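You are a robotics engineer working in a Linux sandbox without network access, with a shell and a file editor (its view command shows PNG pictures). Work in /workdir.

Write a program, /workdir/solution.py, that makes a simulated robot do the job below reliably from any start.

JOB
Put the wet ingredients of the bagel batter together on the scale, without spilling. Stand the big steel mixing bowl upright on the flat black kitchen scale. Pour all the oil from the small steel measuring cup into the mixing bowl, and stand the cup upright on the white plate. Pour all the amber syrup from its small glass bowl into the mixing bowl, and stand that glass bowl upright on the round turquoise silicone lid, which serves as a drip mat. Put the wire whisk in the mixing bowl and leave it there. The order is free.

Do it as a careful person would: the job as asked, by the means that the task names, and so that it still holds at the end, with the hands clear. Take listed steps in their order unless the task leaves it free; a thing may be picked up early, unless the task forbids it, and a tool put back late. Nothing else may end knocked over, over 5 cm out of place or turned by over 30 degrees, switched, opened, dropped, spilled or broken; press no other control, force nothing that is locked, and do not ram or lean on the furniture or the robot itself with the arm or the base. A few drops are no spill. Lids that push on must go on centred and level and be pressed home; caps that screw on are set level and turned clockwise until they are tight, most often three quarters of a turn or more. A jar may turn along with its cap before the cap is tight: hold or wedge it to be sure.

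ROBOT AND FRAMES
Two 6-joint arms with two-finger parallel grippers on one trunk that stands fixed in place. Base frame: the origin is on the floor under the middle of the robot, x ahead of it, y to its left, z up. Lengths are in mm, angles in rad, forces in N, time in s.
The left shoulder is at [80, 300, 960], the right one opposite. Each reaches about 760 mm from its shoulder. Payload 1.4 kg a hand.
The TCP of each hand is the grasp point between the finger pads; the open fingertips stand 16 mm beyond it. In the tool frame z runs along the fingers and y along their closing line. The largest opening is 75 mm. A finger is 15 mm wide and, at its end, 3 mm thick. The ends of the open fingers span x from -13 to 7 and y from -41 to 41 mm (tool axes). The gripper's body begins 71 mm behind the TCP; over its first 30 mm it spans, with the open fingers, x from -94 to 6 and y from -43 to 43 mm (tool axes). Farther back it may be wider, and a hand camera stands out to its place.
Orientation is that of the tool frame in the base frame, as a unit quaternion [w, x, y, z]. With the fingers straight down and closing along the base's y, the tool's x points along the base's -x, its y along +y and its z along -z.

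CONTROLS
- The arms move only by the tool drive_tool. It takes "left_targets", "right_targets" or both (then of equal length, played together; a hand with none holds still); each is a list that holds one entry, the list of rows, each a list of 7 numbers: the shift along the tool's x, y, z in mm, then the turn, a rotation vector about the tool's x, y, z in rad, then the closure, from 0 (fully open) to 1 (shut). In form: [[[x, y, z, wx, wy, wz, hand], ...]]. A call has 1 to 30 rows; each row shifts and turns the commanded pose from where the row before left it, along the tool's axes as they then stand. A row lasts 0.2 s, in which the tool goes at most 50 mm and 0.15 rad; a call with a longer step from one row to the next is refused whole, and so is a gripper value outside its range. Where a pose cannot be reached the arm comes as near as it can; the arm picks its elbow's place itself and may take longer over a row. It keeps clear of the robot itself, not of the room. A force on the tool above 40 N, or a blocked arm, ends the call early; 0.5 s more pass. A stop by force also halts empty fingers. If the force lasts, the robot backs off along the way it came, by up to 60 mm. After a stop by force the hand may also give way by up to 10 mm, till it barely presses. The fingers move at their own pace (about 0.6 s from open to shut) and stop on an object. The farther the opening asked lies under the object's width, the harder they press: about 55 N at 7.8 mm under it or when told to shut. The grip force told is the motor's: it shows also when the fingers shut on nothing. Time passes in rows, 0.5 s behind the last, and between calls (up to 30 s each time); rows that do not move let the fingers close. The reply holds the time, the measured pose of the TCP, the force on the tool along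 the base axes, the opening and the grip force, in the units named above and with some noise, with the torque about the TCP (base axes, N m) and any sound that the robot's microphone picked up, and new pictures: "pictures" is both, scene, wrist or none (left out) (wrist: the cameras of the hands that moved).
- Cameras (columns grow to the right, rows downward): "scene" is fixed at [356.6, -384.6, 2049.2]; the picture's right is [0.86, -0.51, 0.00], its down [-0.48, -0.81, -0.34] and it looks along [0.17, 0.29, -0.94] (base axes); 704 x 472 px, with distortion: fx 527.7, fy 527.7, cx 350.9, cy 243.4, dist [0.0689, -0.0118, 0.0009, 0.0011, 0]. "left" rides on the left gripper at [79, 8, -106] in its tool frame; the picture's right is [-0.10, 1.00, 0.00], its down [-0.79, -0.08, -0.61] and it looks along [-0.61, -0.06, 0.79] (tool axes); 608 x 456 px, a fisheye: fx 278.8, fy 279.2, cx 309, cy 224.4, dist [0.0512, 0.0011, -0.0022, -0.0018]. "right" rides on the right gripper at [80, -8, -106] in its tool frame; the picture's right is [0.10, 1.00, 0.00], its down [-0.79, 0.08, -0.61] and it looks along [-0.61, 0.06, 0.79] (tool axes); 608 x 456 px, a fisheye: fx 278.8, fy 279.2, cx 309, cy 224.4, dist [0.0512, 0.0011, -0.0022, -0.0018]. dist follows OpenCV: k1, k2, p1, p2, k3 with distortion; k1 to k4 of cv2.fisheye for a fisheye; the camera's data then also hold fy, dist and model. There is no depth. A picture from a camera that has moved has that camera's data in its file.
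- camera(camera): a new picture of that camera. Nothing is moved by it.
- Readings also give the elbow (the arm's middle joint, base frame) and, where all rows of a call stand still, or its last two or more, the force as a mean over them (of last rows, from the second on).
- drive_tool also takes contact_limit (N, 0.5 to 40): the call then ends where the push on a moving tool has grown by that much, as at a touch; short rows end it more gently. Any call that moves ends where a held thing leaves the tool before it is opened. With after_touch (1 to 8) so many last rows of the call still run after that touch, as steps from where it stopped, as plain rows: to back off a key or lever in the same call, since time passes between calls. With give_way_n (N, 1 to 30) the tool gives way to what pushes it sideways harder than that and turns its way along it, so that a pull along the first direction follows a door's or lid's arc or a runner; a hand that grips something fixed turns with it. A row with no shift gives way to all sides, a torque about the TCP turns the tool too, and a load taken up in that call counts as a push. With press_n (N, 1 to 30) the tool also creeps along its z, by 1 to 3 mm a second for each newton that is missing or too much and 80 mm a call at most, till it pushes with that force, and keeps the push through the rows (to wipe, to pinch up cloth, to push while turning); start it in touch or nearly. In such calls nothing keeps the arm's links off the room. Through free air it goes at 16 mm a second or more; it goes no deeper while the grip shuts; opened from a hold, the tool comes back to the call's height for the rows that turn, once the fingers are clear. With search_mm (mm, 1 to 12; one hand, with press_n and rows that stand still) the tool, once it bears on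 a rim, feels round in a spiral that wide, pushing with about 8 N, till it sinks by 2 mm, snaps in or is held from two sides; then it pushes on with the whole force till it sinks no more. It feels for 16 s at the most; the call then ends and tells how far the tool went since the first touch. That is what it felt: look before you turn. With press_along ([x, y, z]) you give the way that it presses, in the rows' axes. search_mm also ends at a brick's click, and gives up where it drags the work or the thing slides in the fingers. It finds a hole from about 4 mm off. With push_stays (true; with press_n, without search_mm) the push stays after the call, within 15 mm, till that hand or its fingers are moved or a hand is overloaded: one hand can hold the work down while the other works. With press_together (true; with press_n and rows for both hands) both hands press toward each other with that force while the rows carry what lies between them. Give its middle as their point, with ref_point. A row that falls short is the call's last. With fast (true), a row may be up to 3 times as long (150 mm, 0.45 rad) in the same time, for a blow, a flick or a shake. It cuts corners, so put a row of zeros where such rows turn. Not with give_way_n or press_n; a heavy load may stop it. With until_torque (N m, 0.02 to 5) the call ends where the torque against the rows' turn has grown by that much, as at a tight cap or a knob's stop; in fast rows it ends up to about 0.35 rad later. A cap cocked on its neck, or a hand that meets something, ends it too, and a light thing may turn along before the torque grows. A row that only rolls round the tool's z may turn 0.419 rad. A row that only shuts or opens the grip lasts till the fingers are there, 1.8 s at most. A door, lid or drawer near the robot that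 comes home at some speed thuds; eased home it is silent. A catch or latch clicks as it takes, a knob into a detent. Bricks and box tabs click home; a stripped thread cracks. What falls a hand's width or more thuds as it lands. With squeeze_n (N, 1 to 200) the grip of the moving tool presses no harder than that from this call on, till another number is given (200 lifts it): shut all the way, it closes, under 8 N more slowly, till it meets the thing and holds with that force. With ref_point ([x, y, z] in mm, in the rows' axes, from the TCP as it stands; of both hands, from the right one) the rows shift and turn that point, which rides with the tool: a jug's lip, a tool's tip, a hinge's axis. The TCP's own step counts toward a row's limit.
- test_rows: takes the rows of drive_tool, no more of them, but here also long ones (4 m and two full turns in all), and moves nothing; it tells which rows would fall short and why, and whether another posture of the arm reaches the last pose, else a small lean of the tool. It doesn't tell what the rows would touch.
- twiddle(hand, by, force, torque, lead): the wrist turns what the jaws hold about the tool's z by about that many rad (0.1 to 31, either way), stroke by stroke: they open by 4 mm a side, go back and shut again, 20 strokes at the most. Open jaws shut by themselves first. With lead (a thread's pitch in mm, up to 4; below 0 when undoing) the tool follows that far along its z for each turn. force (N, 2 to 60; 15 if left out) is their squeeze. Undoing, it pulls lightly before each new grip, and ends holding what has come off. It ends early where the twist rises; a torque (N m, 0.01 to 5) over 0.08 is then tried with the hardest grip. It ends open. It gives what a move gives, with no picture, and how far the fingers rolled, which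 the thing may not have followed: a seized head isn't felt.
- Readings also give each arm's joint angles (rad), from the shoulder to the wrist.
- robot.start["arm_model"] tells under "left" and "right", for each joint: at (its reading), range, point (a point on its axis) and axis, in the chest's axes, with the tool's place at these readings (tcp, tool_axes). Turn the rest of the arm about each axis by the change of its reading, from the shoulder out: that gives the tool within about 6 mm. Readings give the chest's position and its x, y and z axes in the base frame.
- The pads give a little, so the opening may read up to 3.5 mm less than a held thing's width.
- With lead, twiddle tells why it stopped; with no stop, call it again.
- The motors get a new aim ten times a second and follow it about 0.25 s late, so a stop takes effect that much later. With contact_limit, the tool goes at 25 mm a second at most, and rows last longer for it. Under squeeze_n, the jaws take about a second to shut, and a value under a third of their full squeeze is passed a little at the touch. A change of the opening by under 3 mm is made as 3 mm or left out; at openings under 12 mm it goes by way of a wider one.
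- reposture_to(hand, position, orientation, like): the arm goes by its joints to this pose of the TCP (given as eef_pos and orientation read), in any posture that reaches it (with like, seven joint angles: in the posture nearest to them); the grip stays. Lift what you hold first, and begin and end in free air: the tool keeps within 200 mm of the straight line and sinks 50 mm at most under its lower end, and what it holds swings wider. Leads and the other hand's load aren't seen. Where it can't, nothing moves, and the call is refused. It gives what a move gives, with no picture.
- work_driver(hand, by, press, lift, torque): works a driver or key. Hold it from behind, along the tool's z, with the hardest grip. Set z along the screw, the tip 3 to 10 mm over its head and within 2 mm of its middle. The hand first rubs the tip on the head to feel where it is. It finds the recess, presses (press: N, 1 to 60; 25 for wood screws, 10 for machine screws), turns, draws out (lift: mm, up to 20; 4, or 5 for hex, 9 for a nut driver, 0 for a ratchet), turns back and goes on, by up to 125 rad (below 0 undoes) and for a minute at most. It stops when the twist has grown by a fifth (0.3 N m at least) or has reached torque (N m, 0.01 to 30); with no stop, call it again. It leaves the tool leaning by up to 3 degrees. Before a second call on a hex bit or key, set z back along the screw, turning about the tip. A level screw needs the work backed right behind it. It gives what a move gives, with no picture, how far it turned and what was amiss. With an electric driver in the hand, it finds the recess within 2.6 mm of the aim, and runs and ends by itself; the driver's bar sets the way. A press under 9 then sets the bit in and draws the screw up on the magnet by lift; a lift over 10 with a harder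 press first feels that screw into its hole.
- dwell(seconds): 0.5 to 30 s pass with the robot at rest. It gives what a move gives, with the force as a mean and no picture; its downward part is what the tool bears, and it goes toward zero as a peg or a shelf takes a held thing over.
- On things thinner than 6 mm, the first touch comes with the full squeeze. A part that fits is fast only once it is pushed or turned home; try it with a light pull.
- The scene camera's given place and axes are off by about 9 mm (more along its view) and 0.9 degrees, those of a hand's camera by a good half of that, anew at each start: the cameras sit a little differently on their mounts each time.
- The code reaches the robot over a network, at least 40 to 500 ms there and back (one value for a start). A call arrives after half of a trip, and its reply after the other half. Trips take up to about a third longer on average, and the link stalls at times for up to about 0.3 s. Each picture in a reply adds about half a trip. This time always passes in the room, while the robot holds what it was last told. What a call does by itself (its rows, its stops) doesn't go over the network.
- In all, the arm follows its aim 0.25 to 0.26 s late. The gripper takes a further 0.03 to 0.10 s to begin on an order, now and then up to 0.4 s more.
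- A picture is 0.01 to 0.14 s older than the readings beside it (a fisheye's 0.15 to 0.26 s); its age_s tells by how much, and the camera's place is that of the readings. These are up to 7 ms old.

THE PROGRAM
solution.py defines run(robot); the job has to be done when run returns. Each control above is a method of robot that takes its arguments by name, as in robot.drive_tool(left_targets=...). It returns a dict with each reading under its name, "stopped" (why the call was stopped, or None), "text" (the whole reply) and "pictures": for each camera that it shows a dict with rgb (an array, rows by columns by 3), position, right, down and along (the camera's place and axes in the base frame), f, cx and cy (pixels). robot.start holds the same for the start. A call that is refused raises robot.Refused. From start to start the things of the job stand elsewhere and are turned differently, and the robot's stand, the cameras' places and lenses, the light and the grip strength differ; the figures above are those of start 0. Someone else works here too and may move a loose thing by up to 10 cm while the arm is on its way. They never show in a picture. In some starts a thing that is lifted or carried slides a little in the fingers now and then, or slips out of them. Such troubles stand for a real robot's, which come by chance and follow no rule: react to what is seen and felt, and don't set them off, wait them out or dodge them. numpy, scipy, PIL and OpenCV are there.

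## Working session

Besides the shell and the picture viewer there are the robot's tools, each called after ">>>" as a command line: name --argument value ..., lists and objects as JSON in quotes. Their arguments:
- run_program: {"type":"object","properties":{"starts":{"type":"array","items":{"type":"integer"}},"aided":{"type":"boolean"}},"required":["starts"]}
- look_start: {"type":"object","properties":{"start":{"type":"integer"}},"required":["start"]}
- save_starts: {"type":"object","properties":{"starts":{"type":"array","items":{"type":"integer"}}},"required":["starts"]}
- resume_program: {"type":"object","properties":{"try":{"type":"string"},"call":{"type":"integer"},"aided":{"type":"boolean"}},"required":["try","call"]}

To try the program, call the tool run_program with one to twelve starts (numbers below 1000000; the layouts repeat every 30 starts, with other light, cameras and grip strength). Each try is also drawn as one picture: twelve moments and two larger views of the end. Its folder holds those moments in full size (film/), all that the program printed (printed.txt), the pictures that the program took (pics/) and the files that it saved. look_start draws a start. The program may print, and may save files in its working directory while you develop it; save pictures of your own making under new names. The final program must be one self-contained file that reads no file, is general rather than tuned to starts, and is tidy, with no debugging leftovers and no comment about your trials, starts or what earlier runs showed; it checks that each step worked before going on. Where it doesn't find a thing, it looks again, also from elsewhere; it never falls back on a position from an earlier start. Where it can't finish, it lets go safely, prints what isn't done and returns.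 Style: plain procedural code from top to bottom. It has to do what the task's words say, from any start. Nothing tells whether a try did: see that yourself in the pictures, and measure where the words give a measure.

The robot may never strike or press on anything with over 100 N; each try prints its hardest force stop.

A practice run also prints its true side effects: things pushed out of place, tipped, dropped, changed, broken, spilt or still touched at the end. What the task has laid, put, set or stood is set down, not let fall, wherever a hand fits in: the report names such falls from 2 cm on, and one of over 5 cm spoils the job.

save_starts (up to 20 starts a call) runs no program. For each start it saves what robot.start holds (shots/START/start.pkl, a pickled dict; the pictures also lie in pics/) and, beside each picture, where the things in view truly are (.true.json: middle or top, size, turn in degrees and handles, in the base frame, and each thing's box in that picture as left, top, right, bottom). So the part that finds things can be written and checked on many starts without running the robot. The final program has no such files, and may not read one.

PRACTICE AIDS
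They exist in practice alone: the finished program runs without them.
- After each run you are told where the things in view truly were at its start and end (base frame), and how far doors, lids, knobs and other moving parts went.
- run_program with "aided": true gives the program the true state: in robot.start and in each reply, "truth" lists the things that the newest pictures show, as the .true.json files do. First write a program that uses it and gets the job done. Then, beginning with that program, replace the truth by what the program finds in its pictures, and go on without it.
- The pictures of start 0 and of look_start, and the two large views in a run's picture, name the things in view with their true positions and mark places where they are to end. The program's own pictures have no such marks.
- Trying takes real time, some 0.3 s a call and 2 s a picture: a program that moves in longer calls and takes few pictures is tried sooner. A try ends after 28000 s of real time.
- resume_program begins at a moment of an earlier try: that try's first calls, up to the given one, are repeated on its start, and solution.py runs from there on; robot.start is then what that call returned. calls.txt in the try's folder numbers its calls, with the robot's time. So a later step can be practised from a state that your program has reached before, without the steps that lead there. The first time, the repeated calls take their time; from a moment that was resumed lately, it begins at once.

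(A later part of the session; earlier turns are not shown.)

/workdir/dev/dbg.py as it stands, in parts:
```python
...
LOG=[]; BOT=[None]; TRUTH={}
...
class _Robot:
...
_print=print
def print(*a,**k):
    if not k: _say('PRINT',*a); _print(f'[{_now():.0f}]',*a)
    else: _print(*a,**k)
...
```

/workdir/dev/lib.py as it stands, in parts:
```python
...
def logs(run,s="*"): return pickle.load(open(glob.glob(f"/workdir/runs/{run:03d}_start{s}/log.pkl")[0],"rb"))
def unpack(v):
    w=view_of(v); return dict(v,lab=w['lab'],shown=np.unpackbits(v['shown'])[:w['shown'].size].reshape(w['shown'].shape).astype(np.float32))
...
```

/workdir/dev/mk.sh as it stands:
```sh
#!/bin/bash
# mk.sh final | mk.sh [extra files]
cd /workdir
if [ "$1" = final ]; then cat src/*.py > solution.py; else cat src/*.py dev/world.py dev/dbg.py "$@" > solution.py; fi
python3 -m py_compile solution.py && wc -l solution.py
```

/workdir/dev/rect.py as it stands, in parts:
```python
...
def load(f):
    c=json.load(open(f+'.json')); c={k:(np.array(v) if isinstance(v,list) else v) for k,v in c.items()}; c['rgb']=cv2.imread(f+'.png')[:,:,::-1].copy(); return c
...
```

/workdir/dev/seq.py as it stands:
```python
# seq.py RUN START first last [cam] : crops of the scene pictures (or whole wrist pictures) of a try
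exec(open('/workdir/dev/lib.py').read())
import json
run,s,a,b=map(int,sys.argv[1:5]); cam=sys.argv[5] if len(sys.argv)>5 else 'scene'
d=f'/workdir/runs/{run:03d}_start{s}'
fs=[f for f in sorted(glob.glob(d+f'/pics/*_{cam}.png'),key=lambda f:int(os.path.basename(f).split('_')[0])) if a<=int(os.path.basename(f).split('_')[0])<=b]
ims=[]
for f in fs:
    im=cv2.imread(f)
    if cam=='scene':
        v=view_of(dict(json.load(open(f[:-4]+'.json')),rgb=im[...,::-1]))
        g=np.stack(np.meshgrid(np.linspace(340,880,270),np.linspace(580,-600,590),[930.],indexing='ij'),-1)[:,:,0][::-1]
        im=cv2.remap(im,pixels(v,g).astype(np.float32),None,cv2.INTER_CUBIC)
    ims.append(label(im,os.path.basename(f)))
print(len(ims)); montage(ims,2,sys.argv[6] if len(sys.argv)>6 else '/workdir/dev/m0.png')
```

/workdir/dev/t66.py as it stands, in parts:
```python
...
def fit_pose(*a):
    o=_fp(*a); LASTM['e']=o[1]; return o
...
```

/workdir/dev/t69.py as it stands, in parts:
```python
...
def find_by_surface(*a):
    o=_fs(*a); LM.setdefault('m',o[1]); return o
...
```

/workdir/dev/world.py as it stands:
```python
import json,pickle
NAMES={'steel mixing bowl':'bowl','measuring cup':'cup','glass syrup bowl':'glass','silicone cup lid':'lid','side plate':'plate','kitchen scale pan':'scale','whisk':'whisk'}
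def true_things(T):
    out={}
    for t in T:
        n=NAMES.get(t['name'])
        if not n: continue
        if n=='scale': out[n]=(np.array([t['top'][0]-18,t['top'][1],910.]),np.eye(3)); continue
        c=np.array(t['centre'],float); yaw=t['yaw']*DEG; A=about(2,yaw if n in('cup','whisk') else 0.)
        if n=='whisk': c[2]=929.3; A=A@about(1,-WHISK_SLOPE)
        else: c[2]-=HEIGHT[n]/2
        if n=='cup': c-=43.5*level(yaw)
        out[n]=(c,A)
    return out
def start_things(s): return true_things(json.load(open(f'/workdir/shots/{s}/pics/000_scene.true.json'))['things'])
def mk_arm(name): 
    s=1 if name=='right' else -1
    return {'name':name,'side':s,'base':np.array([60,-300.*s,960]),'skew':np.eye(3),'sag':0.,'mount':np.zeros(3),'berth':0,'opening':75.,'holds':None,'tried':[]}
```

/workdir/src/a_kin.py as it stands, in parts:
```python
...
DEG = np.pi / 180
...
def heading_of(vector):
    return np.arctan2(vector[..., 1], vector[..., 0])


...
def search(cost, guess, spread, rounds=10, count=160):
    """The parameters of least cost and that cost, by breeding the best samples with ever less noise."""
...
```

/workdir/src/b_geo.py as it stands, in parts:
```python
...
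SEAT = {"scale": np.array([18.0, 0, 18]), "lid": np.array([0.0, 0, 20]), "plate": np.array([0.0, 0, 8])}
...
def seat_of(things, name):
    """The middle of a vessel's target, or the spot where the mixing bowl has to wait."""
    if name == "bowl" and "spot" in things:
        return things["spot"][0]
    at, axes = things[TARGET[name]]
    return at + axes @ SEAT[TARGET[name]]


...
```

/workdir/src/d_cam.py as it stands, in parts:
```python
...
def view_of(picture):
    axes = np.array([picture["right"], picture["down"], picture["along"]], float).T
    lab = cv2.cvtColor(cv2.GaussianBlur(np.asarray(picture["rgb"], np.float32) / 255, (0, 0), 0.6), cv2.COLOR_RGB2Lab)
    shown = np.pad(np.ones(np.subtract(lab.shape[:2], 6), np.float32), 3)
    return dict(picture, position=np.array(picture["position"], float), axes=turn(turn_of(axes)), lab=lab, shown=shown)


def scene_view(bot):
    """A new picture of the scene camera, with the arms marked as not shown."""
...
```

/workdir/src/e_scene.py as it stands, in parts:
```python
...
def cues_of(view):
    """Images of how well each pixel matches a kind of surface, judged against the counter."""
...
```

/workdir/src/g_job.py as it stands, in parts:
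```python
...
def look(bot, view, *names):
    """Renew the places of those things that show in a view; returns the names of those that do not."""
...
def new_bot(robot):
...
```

View /workdir/dev/m0.png

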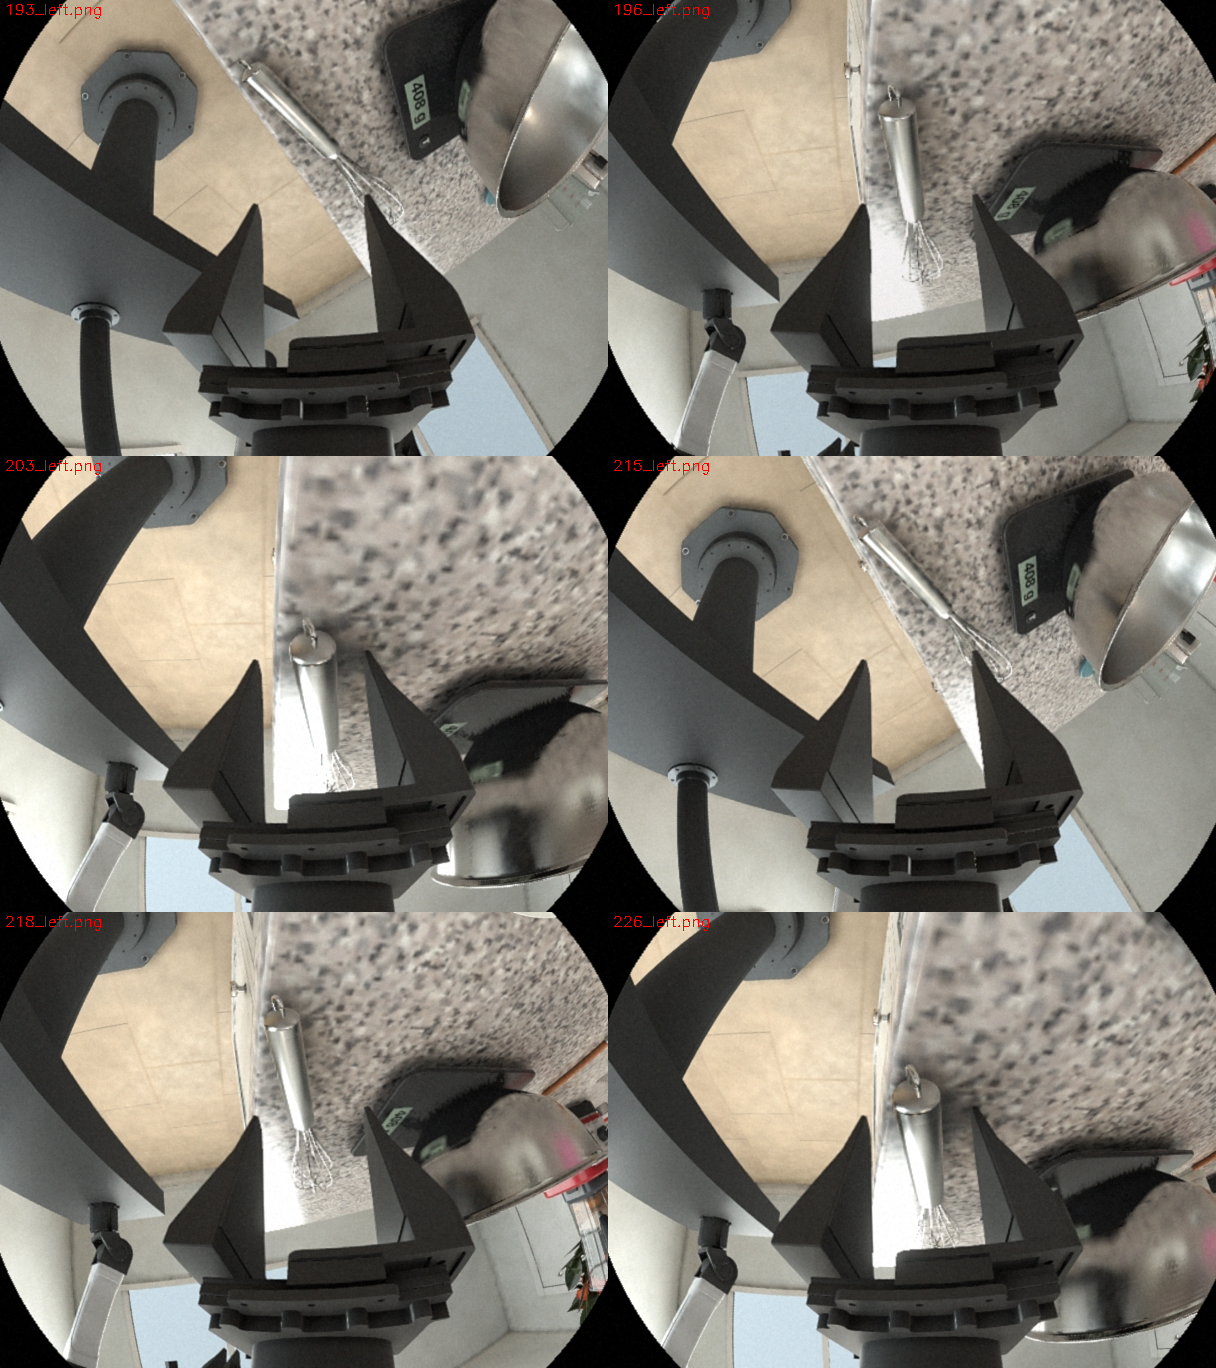

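```bash
cd /workdir; cat > dev/t81.py <<'E'
exec(open('/workdir/dev/lib.py').read())
rows=[]
for d in sorted(glob.glob('/workdir/runs/04[478]_start*')+glob.glob('/workdir/runs/039_start*')):
    if not os.path.exists(d+'/log.pkl'): continue
    L=[e for e in pickle.load(open(d+'/log.pkl','rb')) if e['kind']=='scene']
    e=L[-1]; T=e['truth']; th=e['things']
    if not T or 'scale' not in th or 'bowl' not in th or 'scale' not in T: continue
    true=T['bowl'][0]-T['scale'][0]-SEAT['scale']; est=th['bowl'][0]-seat_of(th,'bowl')
    cam=e['view']['position']
    rows.append(np.r_[true[:2],est[:2],(est-true)[:2],cam[:2],heading_of(th['scale'][1][:,0])/DEG])
    print(d.split('/')[-1],rows[-1].round())
rows=np.array(rows); print('mean',rows.mean(0)); print('sd',rows.std(0))
E
python3 dev/t81.py; python3 - <<'E'
exec(open('/workdir/dev/lib.py').read())
import json
def V(f): return view_of(dict(json.load(open(f[:-4]+'.json')),rgb=cv2.imread(f)[...,::-1]))
bot={'things':{},'arms':[],'emptied':set()}
look(bot,V('/workdir/runs/050_start7106/pics/013_scene.png'),'scale'); print(bot['things'])
for n in (62,134,172,224,263):
    look(bot,V(f'/workdir/runs/050_start7106/pics/{n:03d}_scene.png'),'bowl'); print(n,bot['things']['bowl'][0]-seat_of(bot['things'],'bowl'))
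E
```

```text
039_start45 [  4.  -4.   7.  -4.   3.   0. 449. 139.  -0.]
039_start46 [  1.  -5.   4.  -3.   3.   2. 861. 287.   1.]
039_start60 [  2.  -6.   2.  -5.   0.   1. 565.  92.   0.]
039_start62 [   5.   -8.   11.   -9.    6.   -1.  587. -270.   -0.]
039_start65 [  4.   7.   5.   7.   1.  -0. 875. 188.   0.]
039_start66 [ 14.  16.  15.  13.   1.  -3. 616. 472.   0.]
039_start67 [  3.  -1.   8.   3.   5.   4. 547. 115.  -1.]
039_start68 [  8.   4.   7.   4.  -1.  -0. 410. 197.  -0.]
044_start107 [  0.   6.  -1.   8.  -1.   2. 563. -80.  -1.]
044_start111 [ 15.  11.  14.  12.  -1.   1. 414. 341.  -0.]
044_start126 [  9.   5.   7.   7.  -2.   2. 480. 406.   0.]
044_start136 [  6.  13.   8.  12.   2.  -1. 711. 105.  -0.]
044_start62 [  -1.    4.    6.    4.    7.   -0.  581. -270.   -0.]
044_start71 [  4.   0.   4.  -2.  -0.  -2. 672. -48.  -0.]
044_start73 [  8.   5.   8.   4.   0.  -1. 598.  66.  -1.]
044_start80 [  2.   3.   6.   5.   4.   2. 600.  82.  -0.]
044_start81 [ -2. -12.  -0.  -7.   2.   5. 334. 121.   1.]
044_start82 [  2.   2.   1.   1.  -1.  -1. 406. 116.  -0.]
044_start83 [ 13.   6.  12.  10.  -1.   4. 692. 171.   0.]
047_start240 [  5. -14.   3. -10.  -2.   4. 479. 226.   1.]
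047_start241 [ 14.  13.  15.  13.   1.  -0. 724.  93.   0.]
047_start242 [ 19.  -7.  17.  -5.  -2.   2. 614.  94.  -0.]
047_start244 [ 23.   0.  20.   2.  -3.   2. 150. 219.  -0.]
047_start245 [ -4.   4.   2.   4.   6.   0. 520. -93.  -0.]
047_start246 [  5.   8.   5.   4.   0.  -4. 652.  55.  -0.]
047_start247 [ 14.   8.  19.   8.   5.  -0. 906.  31.   0.]
047_start248 [ 11.  13.   7.  14.  -4.   1. 482. 382.  -0.]
047_start249 [  4.  11.   3.  10.  -1.  -1. 683. 422.  -1.]
047_start250 [  8.   5.   9.   2.   1.  -3. 681. 174.   0.]
047_start251 [  -1.   -3.    1.   -5.    2.   -2.  591. -248.    0.]
047_start252 [   3.    2.    1.    3.   -2.    1.  550. -164.    1.]
048_start253 [ 14.   5.  14.   5.  -0.   0. 621. 258.   0.]
048_start254 [  7.  -1.   6.  -0.  -1.   1. 725. 175.  -0.]
048_start255 [  9.  10.   7.   9.  -2.  -1. 620. 348.   0.]
048_start256 [ -4.   4.  -2.   8.   2.   4. 737. 228.  -0.]
048_start257 [   3.    5.    3.    6.   -0.    1.  750. -272.   -0.]
048_start258 [ 15.  -4.  15.  -3.  -0.   1. 399.  33.  -0.]
048_start259 [  9.   2.   8.  -0.  -1.  -2. 476. 105.  -0.]
048_start260 [  1.  -1.   1.  -0.   0.   1. 646. 315.  -0.]
048_start261 [  7.   1.   5.   1.  -2.   0. 464. 135.  -1.]
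048_start262 [ 10.  13.  11.  12.   1.  -1. 752. 155.   0.]
048_start263 [ 11.  -4.   8.  -4.  -3.  -0. 681. 287.  -0.]
048_start264 [  22.    2.   19.   -1.   -3.   -3.  632. -359.   -0.]
mean [  7.    2.7   7.4   3.1   0.4   0.3 592.8 112.3  -0. ]
sd [  6.4   6.8   5.6   6.2   2.6   2.  146.3 197.3   0.4]
{'scale': (array([ 610.8, -153.6,  910. ]), array([[ 1., -0.,  0.],
       [ 0.,  1.,  0.],
       [ 0.,  0.,  1.]]))}
62 [ 33.2 -11.    0. ]
134 [31.1 -6.6  0. ]
172 [31.2 -6.3  0. ]
224 [31.3 -7.2  0. ]
263 [30.7 -7.1  0. ]
```

```bash
cd /workdir; python3 dev/seq.py 50 7106 35 67 scene /workdir/dev/m0.png; python3 - <<'E'
exec(open('/workdir/dev/lib.py').read())
import json
def V(f): return view_of(dict(json.load(open(f[:-4]+'.json')),rgb=cv2.imread(f)[...,::-1]))
bot={'things':{},'arms':[],'emptied':set()}
for n in (13,14,36):
    v=V(f'/workdir/runs/050_start7106/pics/{n:03d}_scene.png')
    print(n,look(bot,v,'bowl','scale'),{k:(p[0],round(heading_of(p[1][:,0])/DEG,1)) for k,p in bot['things'].items()}, fit_pose(v,'scale',bot['things']['scale'],(.1,.1,0,0,0,.1))[1])
for n in (61,62):
    look(bot,V(f'/workdir/runs/050_start7106/pics/{n:03d}_scene.png'),'bowl'); print(n,bot['things']['bowl'][0],bot['things']['bowl'][0]-seat_of(bot['things'],'bowl'))
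E
```

```text
6
13 [] {'bowl': (array([ 495.1, -503. ,  910. ]), np.float64(0.0)), 'scale': (array([ 610.8, -153.6,  910. ]), np.float64(0.4))} 0.5576390027999878
14 [] {'bowl': (array([ 495.2, -503.1,  910. ]), np.float64(0.0)), 'scale': (array([ 610.9, -153.5,  910. ]), np.float64(0.8))} 0.555778702100118
36 ['bowl'] {'bowl': (array([ 495.2, -503.1,  910. ]), np.float64(0.0)), 'scale': (array([ 610.8, -153.3,  910. ]), np.float64(0.3))} 0.4985441366831462
61 [ 495.2 -503.1  910. ] [-133.6 -349.9  -18. ]
62 [ 495.2 -503.1  910. ] [-133.6 -349.9  -18. ]
```

View /workdir/dev/m0.png

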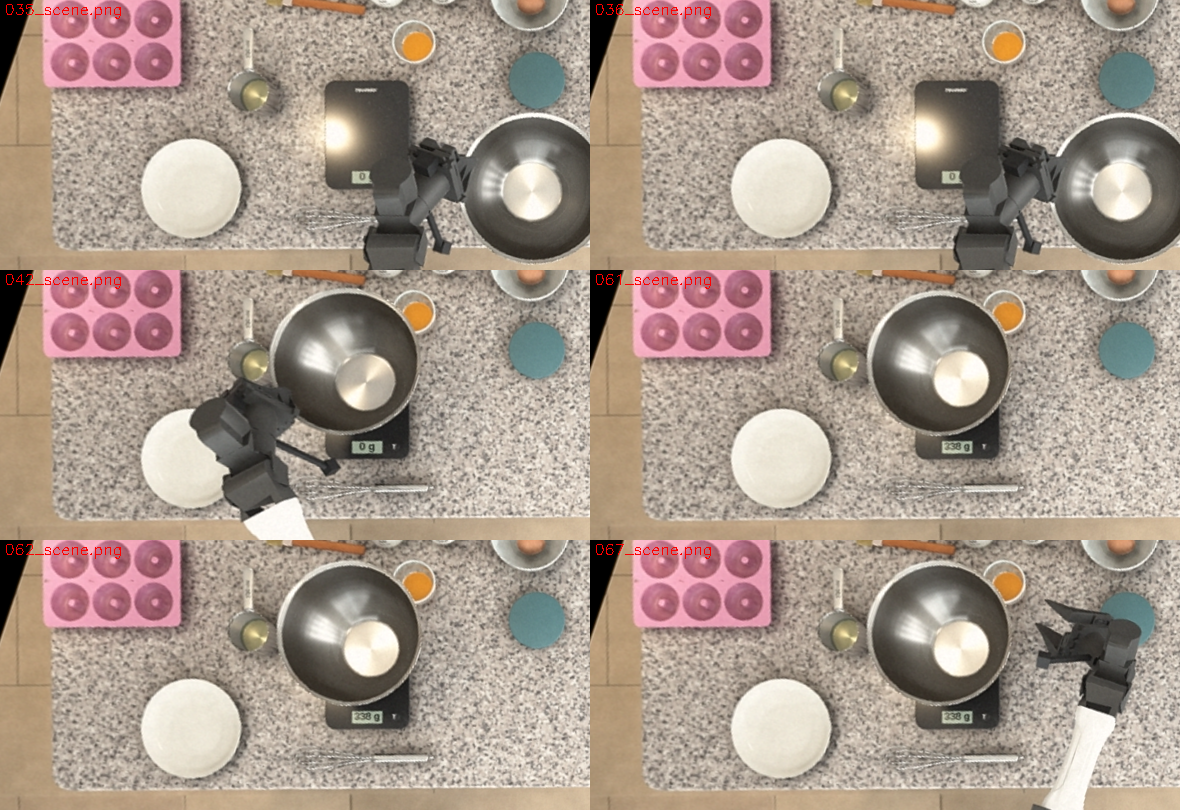

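```bash
cd /workdir; sed -n 22,48p runs/050_start7106/calls.txt | tr '\n' ';'; cat > dev/e11.py <<'E'
def run(robot):
    robot=_Robot(robot); bot=new_bot(robot)
    v=scene_view(bot)
    pickle.dump(LOG,open('log.pkl','wb'))
    bot['things']={'scale':(np.array([610.8,-153.6,910]),np.eye(3))}
    _print(look(bot,v,'scale'),bot['things'])
E
dev/mk.sh dev/e11.py
```

```text
22 54.0 s drive_tool;23 55.1 s drive_tool;24 56.1 s drive_tool;25 58.1 s drive_tool;26 61.2 s drive_tool;27 62.0 s drive_tool;28 65.5 s camera;29 66.0 s camera;30 71.7 s drive_tool;31 73.3 s drive_tool;32 74.3 s drive_tool;33 75.1 s drive_tool;34 78.7 s camera;35 80.9 s drive_tool;36 82.1 s drive_tool;37 83.1 s drive_tool;38 84.5 s drive_tool;39 86.0 s drive_tool;40 87.0 s drive_tool;41 88.0 s drive_tool;42 89.0 s drive_tool;43 90.0 s drive_tool;44 92.2 s drive_tool;45 95.1 s drive_tool;46 97.5 s drive_tool;47 102.1 s drive_tool;48 102.9 s reposture_to;1526 solution.py
```

>>> resume_program --try "050_start7106" --call 27 --aided true

```text
start 7106: the program ran to its end; ended at 62 s after 1 calls; force stops 0; side effects: mixing bowl is still touched; picture: runs/051_start7106/film.png
truly, at the start (base frame, mm): steel mixing bowl middle [492.0, -509.0, 972.0], turned -174.0 degrees; kitchen scale pan top [628.0, -160.0, 928.0], turned -90.0 degrees; measuring cup middle [732.0, 60.0, 936.0], turned 0.0 degrees; side plate middle [504.0, 192.0, 920.0], turned -166.0 degrees; glass syrup bowl middle [786.0, -263.0, 935.0], turned 16.0 degrees; silicone cup lid middle [719.0, -502.0, 920.0], turned -96.0 degrees; whisk middle [440.0, -150.0, 937.0], turned 90.0 degrees; baking unit top drawer middle [609.0, 150.0, 723.0], slid to 0.0 (shut 0.0, open 380.0); bowl cupboard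 drawer middle [609.0, -475.0, 734.0], slid to 0.0 (shut 0.0, open 380.0)
truly, at the end (base frame, mm): steel mixing bowl middle [486.0, -497.0, 1037.0], turned -172.0 degrees; kitchen scale pan top [628.0, -160.0, 928.0], turned -90.0 degrees; measuring cup middle [732.0, 60.0, 936.0], turned 0.0 degrees; side plate middle [504.0, 192.0, 920.0], turned -166.0 degrees; glass syrup bowl middle [786.0, -263.0, 935.0], turned 16.0 degrees; silicone cup lid middle [719.0, -502.0, 920.0], turned -96.0 degrees; whisk middle [440.0, -150.0, 937.0], turned 90.0 degrees; kitchen scale tare button middle [524.0, -215.0, 929.0], slid to -0.0 (shut 0.0, open 2.0); kitchen scale middle [610.0, -160.0, 919.0], turned -90.0 degrees; bowl cupboard drawer middle [609.0, -475.0, 734.0], slid to 0.0 (shut 0.0, open 380.0); egg middle [870.0, -492.0, 936.0], turned 167.0 degrees; lid middle [910.0, -315.0, 1004.0], turned -90.0 degrees; egg bowl middle [885.0, -490.0, 935.0], turned -90.0 degrees; seed mix jar middle [910.0, -315.0, 959.0], turned -90.0 degrees; lid middle [910.0, -200.0, 1029.0], turned -90.0 degrees; egg middle [917.0, -492.0, 936.0], turned 167.0 degrees
truly, parts that move: baking unit top drawer slides from 0 (shut) to 380 (open) mm: 0 at the start, 0 to 0 on the way, 0 at the end; bowl cupboard drawer slides from 0 (shut) to 380 (open) mm: 0 at the start, 0 to 0 on the way, 0 at the end; kitchen scale tare button slides from 0 (shut) to 2 (open) mm: -0 at the start, -0 to -0 on the way, -0 at the end
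[] {'scale': (array([ 644.3, -171.3,  910. ]), array([[ 0.9, -0.3,  0. ],
       [ 0.3,  0.9,  0. ],
       [ 0. ,  0. ,  1. ]]))}
```

```bash
cd /workdir; cat dev/t69.py; cat > dev/t82.py <<'E'
exec(open('/workdir/dev/lib.py').read())
e=logs(51)[-1]; v=unpack(e['view']); cues=cues_of(v)
last=(np.array([610.8,-153.6,910]),np.eye(3)); others={'bowl':(np.array([488.,-491,975]),np.eye(3))}
pose,m=find_by_surface(v,cues,'scale',others,last[0]); print('coarse',pose[0],heading_of(pose[1][:,0])/DEG,m)
for st in (pose,last):
    p,c=fit_pose(v,'scale',st,(6,6,0,0,0,3)); print(p[0],round(heading_of(p[1][:,0])/DEG,1),round(c,2))
E
python3 dev/t82.py; grep -h "find radi scale" runs/04[478]_*/dbg.txt runs/039_*/dbg.txt | grep -v "moved *$" | sed 's/.*match/match/' | awk '{print}' | python3 -c "
import sys,re
n=0
for l in sys.stdin:
    n+=1
    m=re.search(r'moved \[(.*)\]',l)
    if not m or max(abs(float(x)) for x in m.group(1).split())>3: print(l.strip())
print(n)"; for t in lid plate; do grep -h "find radi $t" runs/04[478]_*/dbg.txt runs/039_*/dbg.txt | grep -v "moved *$" | sed 's/.*find radi//' | python3 -c "
import sys,re
n=k=0
for l in sys.stdin:
    n+=1
    m=re.search(r'moved \[(.*)\]',l)
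    if not m: k+=1
    elif max(abs(float(x)) for x in m.group(1).split())>9: print(l.strip())
print(n,'looks',k,'none')"; done
```

```text
exec(open('/workdir/dev/lib.py').read())
LM={}
_fs,_fr=find_by_surface,find_by_rim
def find_by_surface(*a):
    o=_fs(*a); LM.setdefault('m',o[1]); return o
def find_by_rim(*a):
    o=_fr(*a); LM['r']=o[1]; return o
for f in sys.argv[1:]:
    L=pickle.load(open(f+'/log.pkl','rb')); row={'cup':[],'glass':[]}
    for e in L:
        if e['kind']!='scene': continue
        v=unpack(e['view']); cues=cues_of(v)
        for n in ('cup','glass'):
            if n not in e['things']: continue
            bot={'things':e['things'],'arms':e['arms'],'readings':e['readings'],'emptied':set()}; LM.clear()
            p=find(bot,v,cues,n); T=e['truth'][n][0]
            if 'r' in LM or p is None or norm(p[0]-T)>22: row[n].append(f"{e['t']:.0f}:{LM['m']:.1f}/{LM.get('r',0):.2f}/"+('NONE' if p is None else f"{norm(p[0]-T):.0f}"+'!!!!'*int(norm(p[0]-T)>22)))
    for n in row: print(f[-11:],n,' '.join(row[n]),flush=True)
coarse [ 642. -181.  910.] 24.0 0.5857117
[ 644.3 -171.3  910. ] 19.9 0.32
[ 611. -153.  910.] 0.7 0.58
match 0.13 NONE
65
179 looks 15 none
227 looks 2 none
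```

```bash
cd /workdir && cat dev/mk.sh && ls src old | head -60 && diff -rq src old/v20; wc -l src/*.py
```

```text
#!/bin/bash
# mk.sh final | mk.sh [extra files]
cd /workdir
if [ "$1" = final ]; then cat src/*.py > solution.py; else cat src/*.py dev/world.py dev/dbg.py "$@" > solution.py; fi
python3 -m py_compile solution.py && wc -l solution.py
old:
a_kin.py
b_geo.py
c_move.py
d_cam.py
e_fit.py
final_v20.py
sol016.py
v14
v16
v17
v18
v19
v20

src:
a_kin.py
b_geo.py
c_move.py
d_cam.py
e_scene.py
f_plan.py
g_job.py
  148 src/a_kin.py
  175 src/b_geo.py
  158 src/c_move.py
  208 src/d_cam.py
  186 src/e_scene.py
  186 src/f_plan.py
  343 src/g_job.py
 1404 total
```

```bash
cd /workdir && cat src/e_scene.py
```

```text
# ---------------------------------------------------------------- finding things from above

CELL = 3.0
MAP = np.stack(np.meshgrid(np.arange(300, 930, CELL), np.arange(-850, 850, CELL), [0.0], indexing="ij"), -1)[:, :, 0]
PATTERN = {  # cue, its height, the band that shows it, the band around it that does not
    "bowl": ("steel", 122, (92, 116), (122, 140)), "scale": ("dark", 16, (-90, -5), (5, 18)),
    "plate": ("white", 16, (0, 92), (106, 118)), "lid": ("teal", 18, (0, 50), (62, 72)),
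    "glass": ("amber", 17, (0, 27), (38, 50)), "cup": ("olive", 18, (0, 24), (45, 56)),
}
LEAST_MATCH = {"bowl": 0.45, "scale": 0.45, "plate": 0.45, "lid": 0.7, "glass": 0.5, "cup": 0.78, "whisk": 0.65}
CLEAR_OUTLINE = 0.33


def ramp(value, low, high):
    return np.clip((value - low) / (high - low), 0, 1)


def cues_of(view):
    """Images of how well each pixel matches a kind of surface, judged against the counter."""
    stone = pixels(view, MAP[40:180:2, 160:400:2] + COUNTER * UP)
    stone = stone[read_at(view["shown"], stone) > 0.99]
    base = np.median(read_at(view["lab"], stone), axis=0)
    light = view["lab"][..., 0] / base[0]
    a, b = ((view["lab"][..., i] - base[i] * light) * 62 / base[0] for i in (1, 2))
    rough = np.sqrt(cv2.GaussianBlur((light - cv2.GaussianBlur(light, (0, 0), 1.5))**2, (0, 0), 1.5))
    smooth = ramp(rough / np.median(read_at(rough, stone)), 0.7, 0.35)
    dark = ramp(light, 0.85, 0.6)
    cues = {"dark": dark, "steel": np.maximum(dark, smooth) if view["model"] == "fisheye" else dark,
            "white": smooth * ramp(light, 1.0, 1.12), "teal": ramp(-a - 0.3 * b, 4, 11),
            "amber": ramp(b, 28, 42), "olive": ramp(b - 1.5 * a, 5, 13) * ramp(b, 48, 38),
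            "grey": ramp(np.hypot(a, b), 16, 10), "stone": 1 - smooth, "light": light}
    return {name: cue.astype(np.float32) for name, cue in cues.items()}


def free_cells(view, things, height):
    """Cells of the map at this height which neither the arms nor the things hide."""
    free = cv2.erode(read_at(view["shown"], pixels(view, MAP + height * UP)), np.ones((3, 3))) > 0.99
    for name, (at, axes) in things.items():
        top = at[2] + HEIGHT[name]
        if top >= height and name != "whisk":
            share = (view["position"][2] - top) / (view["position"][2] - height)
            local = (view["position"] * (1 - share) + MAP * share - at) * FLAT @ axes + UP * (HEIGHT[name] - 1)
            free &= norm(local[..., :2]) > RADIUS[name] + 2 if name != "scale" else distance_to(name, local) > 2
    return free


def best_cell(view, scores, near, farthest):
    """Middle, index and score of the best cell of a stack of maps: on the counter, well in view, and near a place if one is given."""
    allowed = (MAP[..., 0] > COUNTER_EDGE - 10) & (MAP[..., 0] < farthest)
    if view["model"] == "fisheye":
        allowed &= norm(MAP + COUNTER * UP - view["position"]) < 560
    if near is not None:
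        allowed &= norm((MAP - near) * FLAT) < 220
    scores = np.where(allowed, scores, -1)
    index, row, column = np.unravel_index(scores.argmax(), scores.shape)
    return MAP[row, column], index, scores.max()


def mean_over(image, cells):
    """For each cell of a map, the mean over a pattern of cells around it."""
    return cv2.filter2D(np.float32(image), -1, np.float32(cells / cells.sum()))


def pattern_cells(yaw):
    steps = np.arange(-66, 67) * CELL
    return np.stack(np.meshgrid(steps, steps, indexing="ij"), -1) @ about(2, yaw)[:2, :2]


def find_by_surface(view, cues, name, others, near):
    """A thing's rough pose and how well it matches, by a patch of its colour and size."""
    cue, height, *bands = PATTERN[name]
    floor = COUNTER if near is None else near[2]
    free = free_cells(view, others, floor + height)
    image = free * read_at(cues[cue], pixels(view, MAP + (floor + height) * UP))
    yaws, scores = np.arange(-30, 31, 6) * DEG if name == "scale" else np.zeros(1), []
    for yaw in yaws:
        out = box_distance(np.abs(pattern_cells(yaw)) - SCALE_HALF) if name == "scale" else norm(pattern_cells(yaw))
        parts = [(out >= low) & (out < high) for low, high in bands]
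        inside, around = (mean_over(image, part) / (0.3 + 0.7 * mean_over(free, part)) for part in parts)
        scores.append(inside - around)
    at, index, score = best_cell(view, np.array(scores), near, BACK_ROW - 10)
    return (at + floor * UP, about(2, yaws[index])), score


def find_whisk(view, cues, others, near):
    """The whisk's handle is a bright, even bar on speckled stone; its wires streak on from one end."""
    light, grey = (read_at(cues[cue], pixels(view, MAP + (COUNTER + 14) * UP)) for cue in ("light", "grey"))
    free = free_cells(view, others, COUNTER + 14)
    bright = grey * ramp(100 * light / (cv2.medianBlur(np.uint8(np.clip(100 * light, 0, 255)), 21) + 1.0), 1.0, 1.2)
    slope = np.stack([cv2.Sobel(light, -1, 0, 1), cv2.Sobel(light, -1, 1, 0)], -1)
    slope /= np.median(norm(slope[40:180][free[40:180]]))
    yaws, scores = np.arange(0, 180, 3) * DEG, []
    for yaw in yaws:
        lengthwise, crosswise = np.moveaxis(np.abs(slope @ about(2, yaw)[:2, :2]), -1, 0)
        bar = np.where(free, bright + ramp(lengthwise, 0.7, 0.1), 0.8)
        streak = free * grey * (crosswise - lengthwise) / (crosswise + lengthwise + 0.5)
        along, across = np.moveaxis(pattern_cells(yaw), -1, 0)
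        middle, short = np.abs(across) < 4.5, np.abs(along) < 56
        left, right = (mean_over(bar, short & (np.abs(across - aside) < 6)) for aside in (19, -19))
        ends = mean_over(bar, middle & (np.abs(np.abs(along) - 69) < 7))
        handle = 0.5 * mean_over(bar, middle & short) - 0.4 * np.maximum(left, right) - 0.1 * ends
        for way in (1, -1):
            wires = mean_over(streak, np.abs(across) < np.interp(way * along, [64, 170, 198], [6, 28, 20], 0, 0))
            scores.append(handle + 2 * np.minimum(wires, 0.17))
    at, index, score = best_cell(view, np.array(scores), near, 720)
    yaw = yaws[index // 2] + np.pi * (index % 2)
    return (at + 78 * level(yaw) + (COUNTER + WHISK_HEIGHT) * UP, about(2, yaw) @ about(1, -WHISK_SLOPE)), score


def find_by_rim(view, name, others, last):
    """A small vessel's pose by its rim, and how clearly that shows; away from the last pose it has to be clearer."""
    near = (norm((MAP - last[0]) * FLAT) < 130) & (MAP[..., 0] < max(BACK_ROW - 20, last[0][0] + 10))
    at = standing(others, name, (MAP[near], last[1]))[0]
    rim = at[:, None, None] + outline(name, view["position"] - last[0][None])
    clarity = edge_strength(view, slopes_of(view, 1.0), rim).mean(-1) - 0.08 * ramp(norm(at - last[0]), 12, 40)
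    clarity *= free_cells(view, without(others, TARGET[name]), COUNTER + 10)[near]
    return (at[clarity.argmax()], last[1]), clarity.max()


def find_spot(view, things):
    """The nearest bare stone where the mixing bowl is out of the arm's way to the glass and the lid, or None."""
    base = min(BASES.values(), key=lambda base: norm(things["lid"][0] - base))
    cells = MAP + COUNTER * UP
    stone = read_at(cues_of(view)["stone"] * view["shown"], pixels(view, cells))
    stone[norm(cells - things["bowl"][0]) < 150] = 1
    good = (mean_over(stone, norm(pattern_cells(0)) < 100) > 0.8) & (MAP[..., 0] > COUNTER_EDGE + 110) & (norm(cells - base) < 600)
    for name, (at, axes) in without(things, "bowl").items():
        good &= distance_to(name, (cells - at) @ axes) > 120
        if name in ("glass", "lid"):
            good &= np.abs((cells - base) @ np.cross(UP, unit((at - base) * FLAT))) > 200
    return min(cells[good], key=lambda cell: norm(cell - things["bowl"][0]), default=None)


def find_bar(view, hub, edge, shifts):
    """The heading in which a bar with this edge stands out from a hub, and how clearly it shows."""
    yaws, shifts = grid(np.arange(0, 360, 2) * DEG, shifts)
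    arcs = straight_arcs(np.array([edge, np.multiply(edge, [1, -1, 1])]), 3).reshape(-1, ARC, 3)
    arcs = (arcs + shifts[:, None, None, None] * [0, 1, 0]) @ inverse(about(2, yaws))[:, None]
    strength = edge_strength(view, slopes_of(view, 0.7), hub + arcs).mean(-1)
    return yaws[strength.argmax()], strength.max()


def leaning_whisk(bowl, heading, roll=0.0):
    """The whisk's pose with its wires on the mixing bowl's floor and its handle on the rim."""
    axes = about(2, heading) @ about(1, WHISK_LEAN) @ about(0, roll)
    return bowl + 32 * level(heading) + 32 * UP - axes @ WHISK_BALLOON, axes


def find_small_vessel(bot, view, cues, name, others):
    """The cup's or the glass's rough pose, or None: by its liquid or, where that is gone or drowned by glare, by its rim."""
    last = bot["things"].get(name)
    pose, match = find_by_surface(view, cues, name, others, last and last[0])
    if match > LEAST_MATCH[name]:
        bot["emptied"].discard(name)
        return pose
    if not last and view["model"] == "fisheye":
        return None
    glaring = {key: np.maximum(cue, ramp(cues["light"], 1.25, 1.4)) for key, cue in cues.items()}
    pose, clarity = find_by_rim(view, name, others, last or find_by_surface(view, glaring, name, others, None)[0])
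    return pose if clarity > CLEAR_OUTLINE + (0 if last else 0.15) else None


def find(bot, view, cues, name):
    """A thing's pose in a view from above, or None if it does not show."""
    things = bot["things"]
    held = {arm["holds"]: thing_pose(arm["hold"], hand_pose(bot, arm)) for arm in bot["arms"] if arm["holds"]}
    others, near = without({**things, **held}, name), things[name][0] if name in things else None
    if name == "whisk":
        if near is not None and near[2] > COUNTER + 40 and "bowl" in things and view["model"] != "fisheye":
            heading, clarity = find_bar(view, things["bowl"][0], [[72, 9, 108], [158, 9, 163]], np.arange(-18, 19, 6))
            if clarity > CLEAR_OUTLINE:
                return leaning_whisk(things["bowl"][0], heading + np.pi)
        pose, match = find_whisk(view, cues, others, near if near is not None and near[2] < COUNTER + 40 else None)
        return pose if match > LEAST_MATCH[name] else None
    if name in DRAIN_TIME:
        pose = find_small_vessel(bot, view, cues, name, others)
        if pose is None or any(norm(pose[0] - others[other][0]) < 70 for other in others if other in DRAIN_TIME):
            return None
    else:
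        pose, match = find_by_surface(view, cues, name, others, near)
        if match < LEAST_MATCH[name]:
            return None
    at, axes = fit_pose(view, name, standing(things, name, pose), (6, 6, 0, 0, 0, 3 * (name == "scale")))[0]
    return at, about(2, find_bar(view, at, [[50, 8, 50], [118, 9, 50]], [0])[0]) if name == "cup" else axes
```

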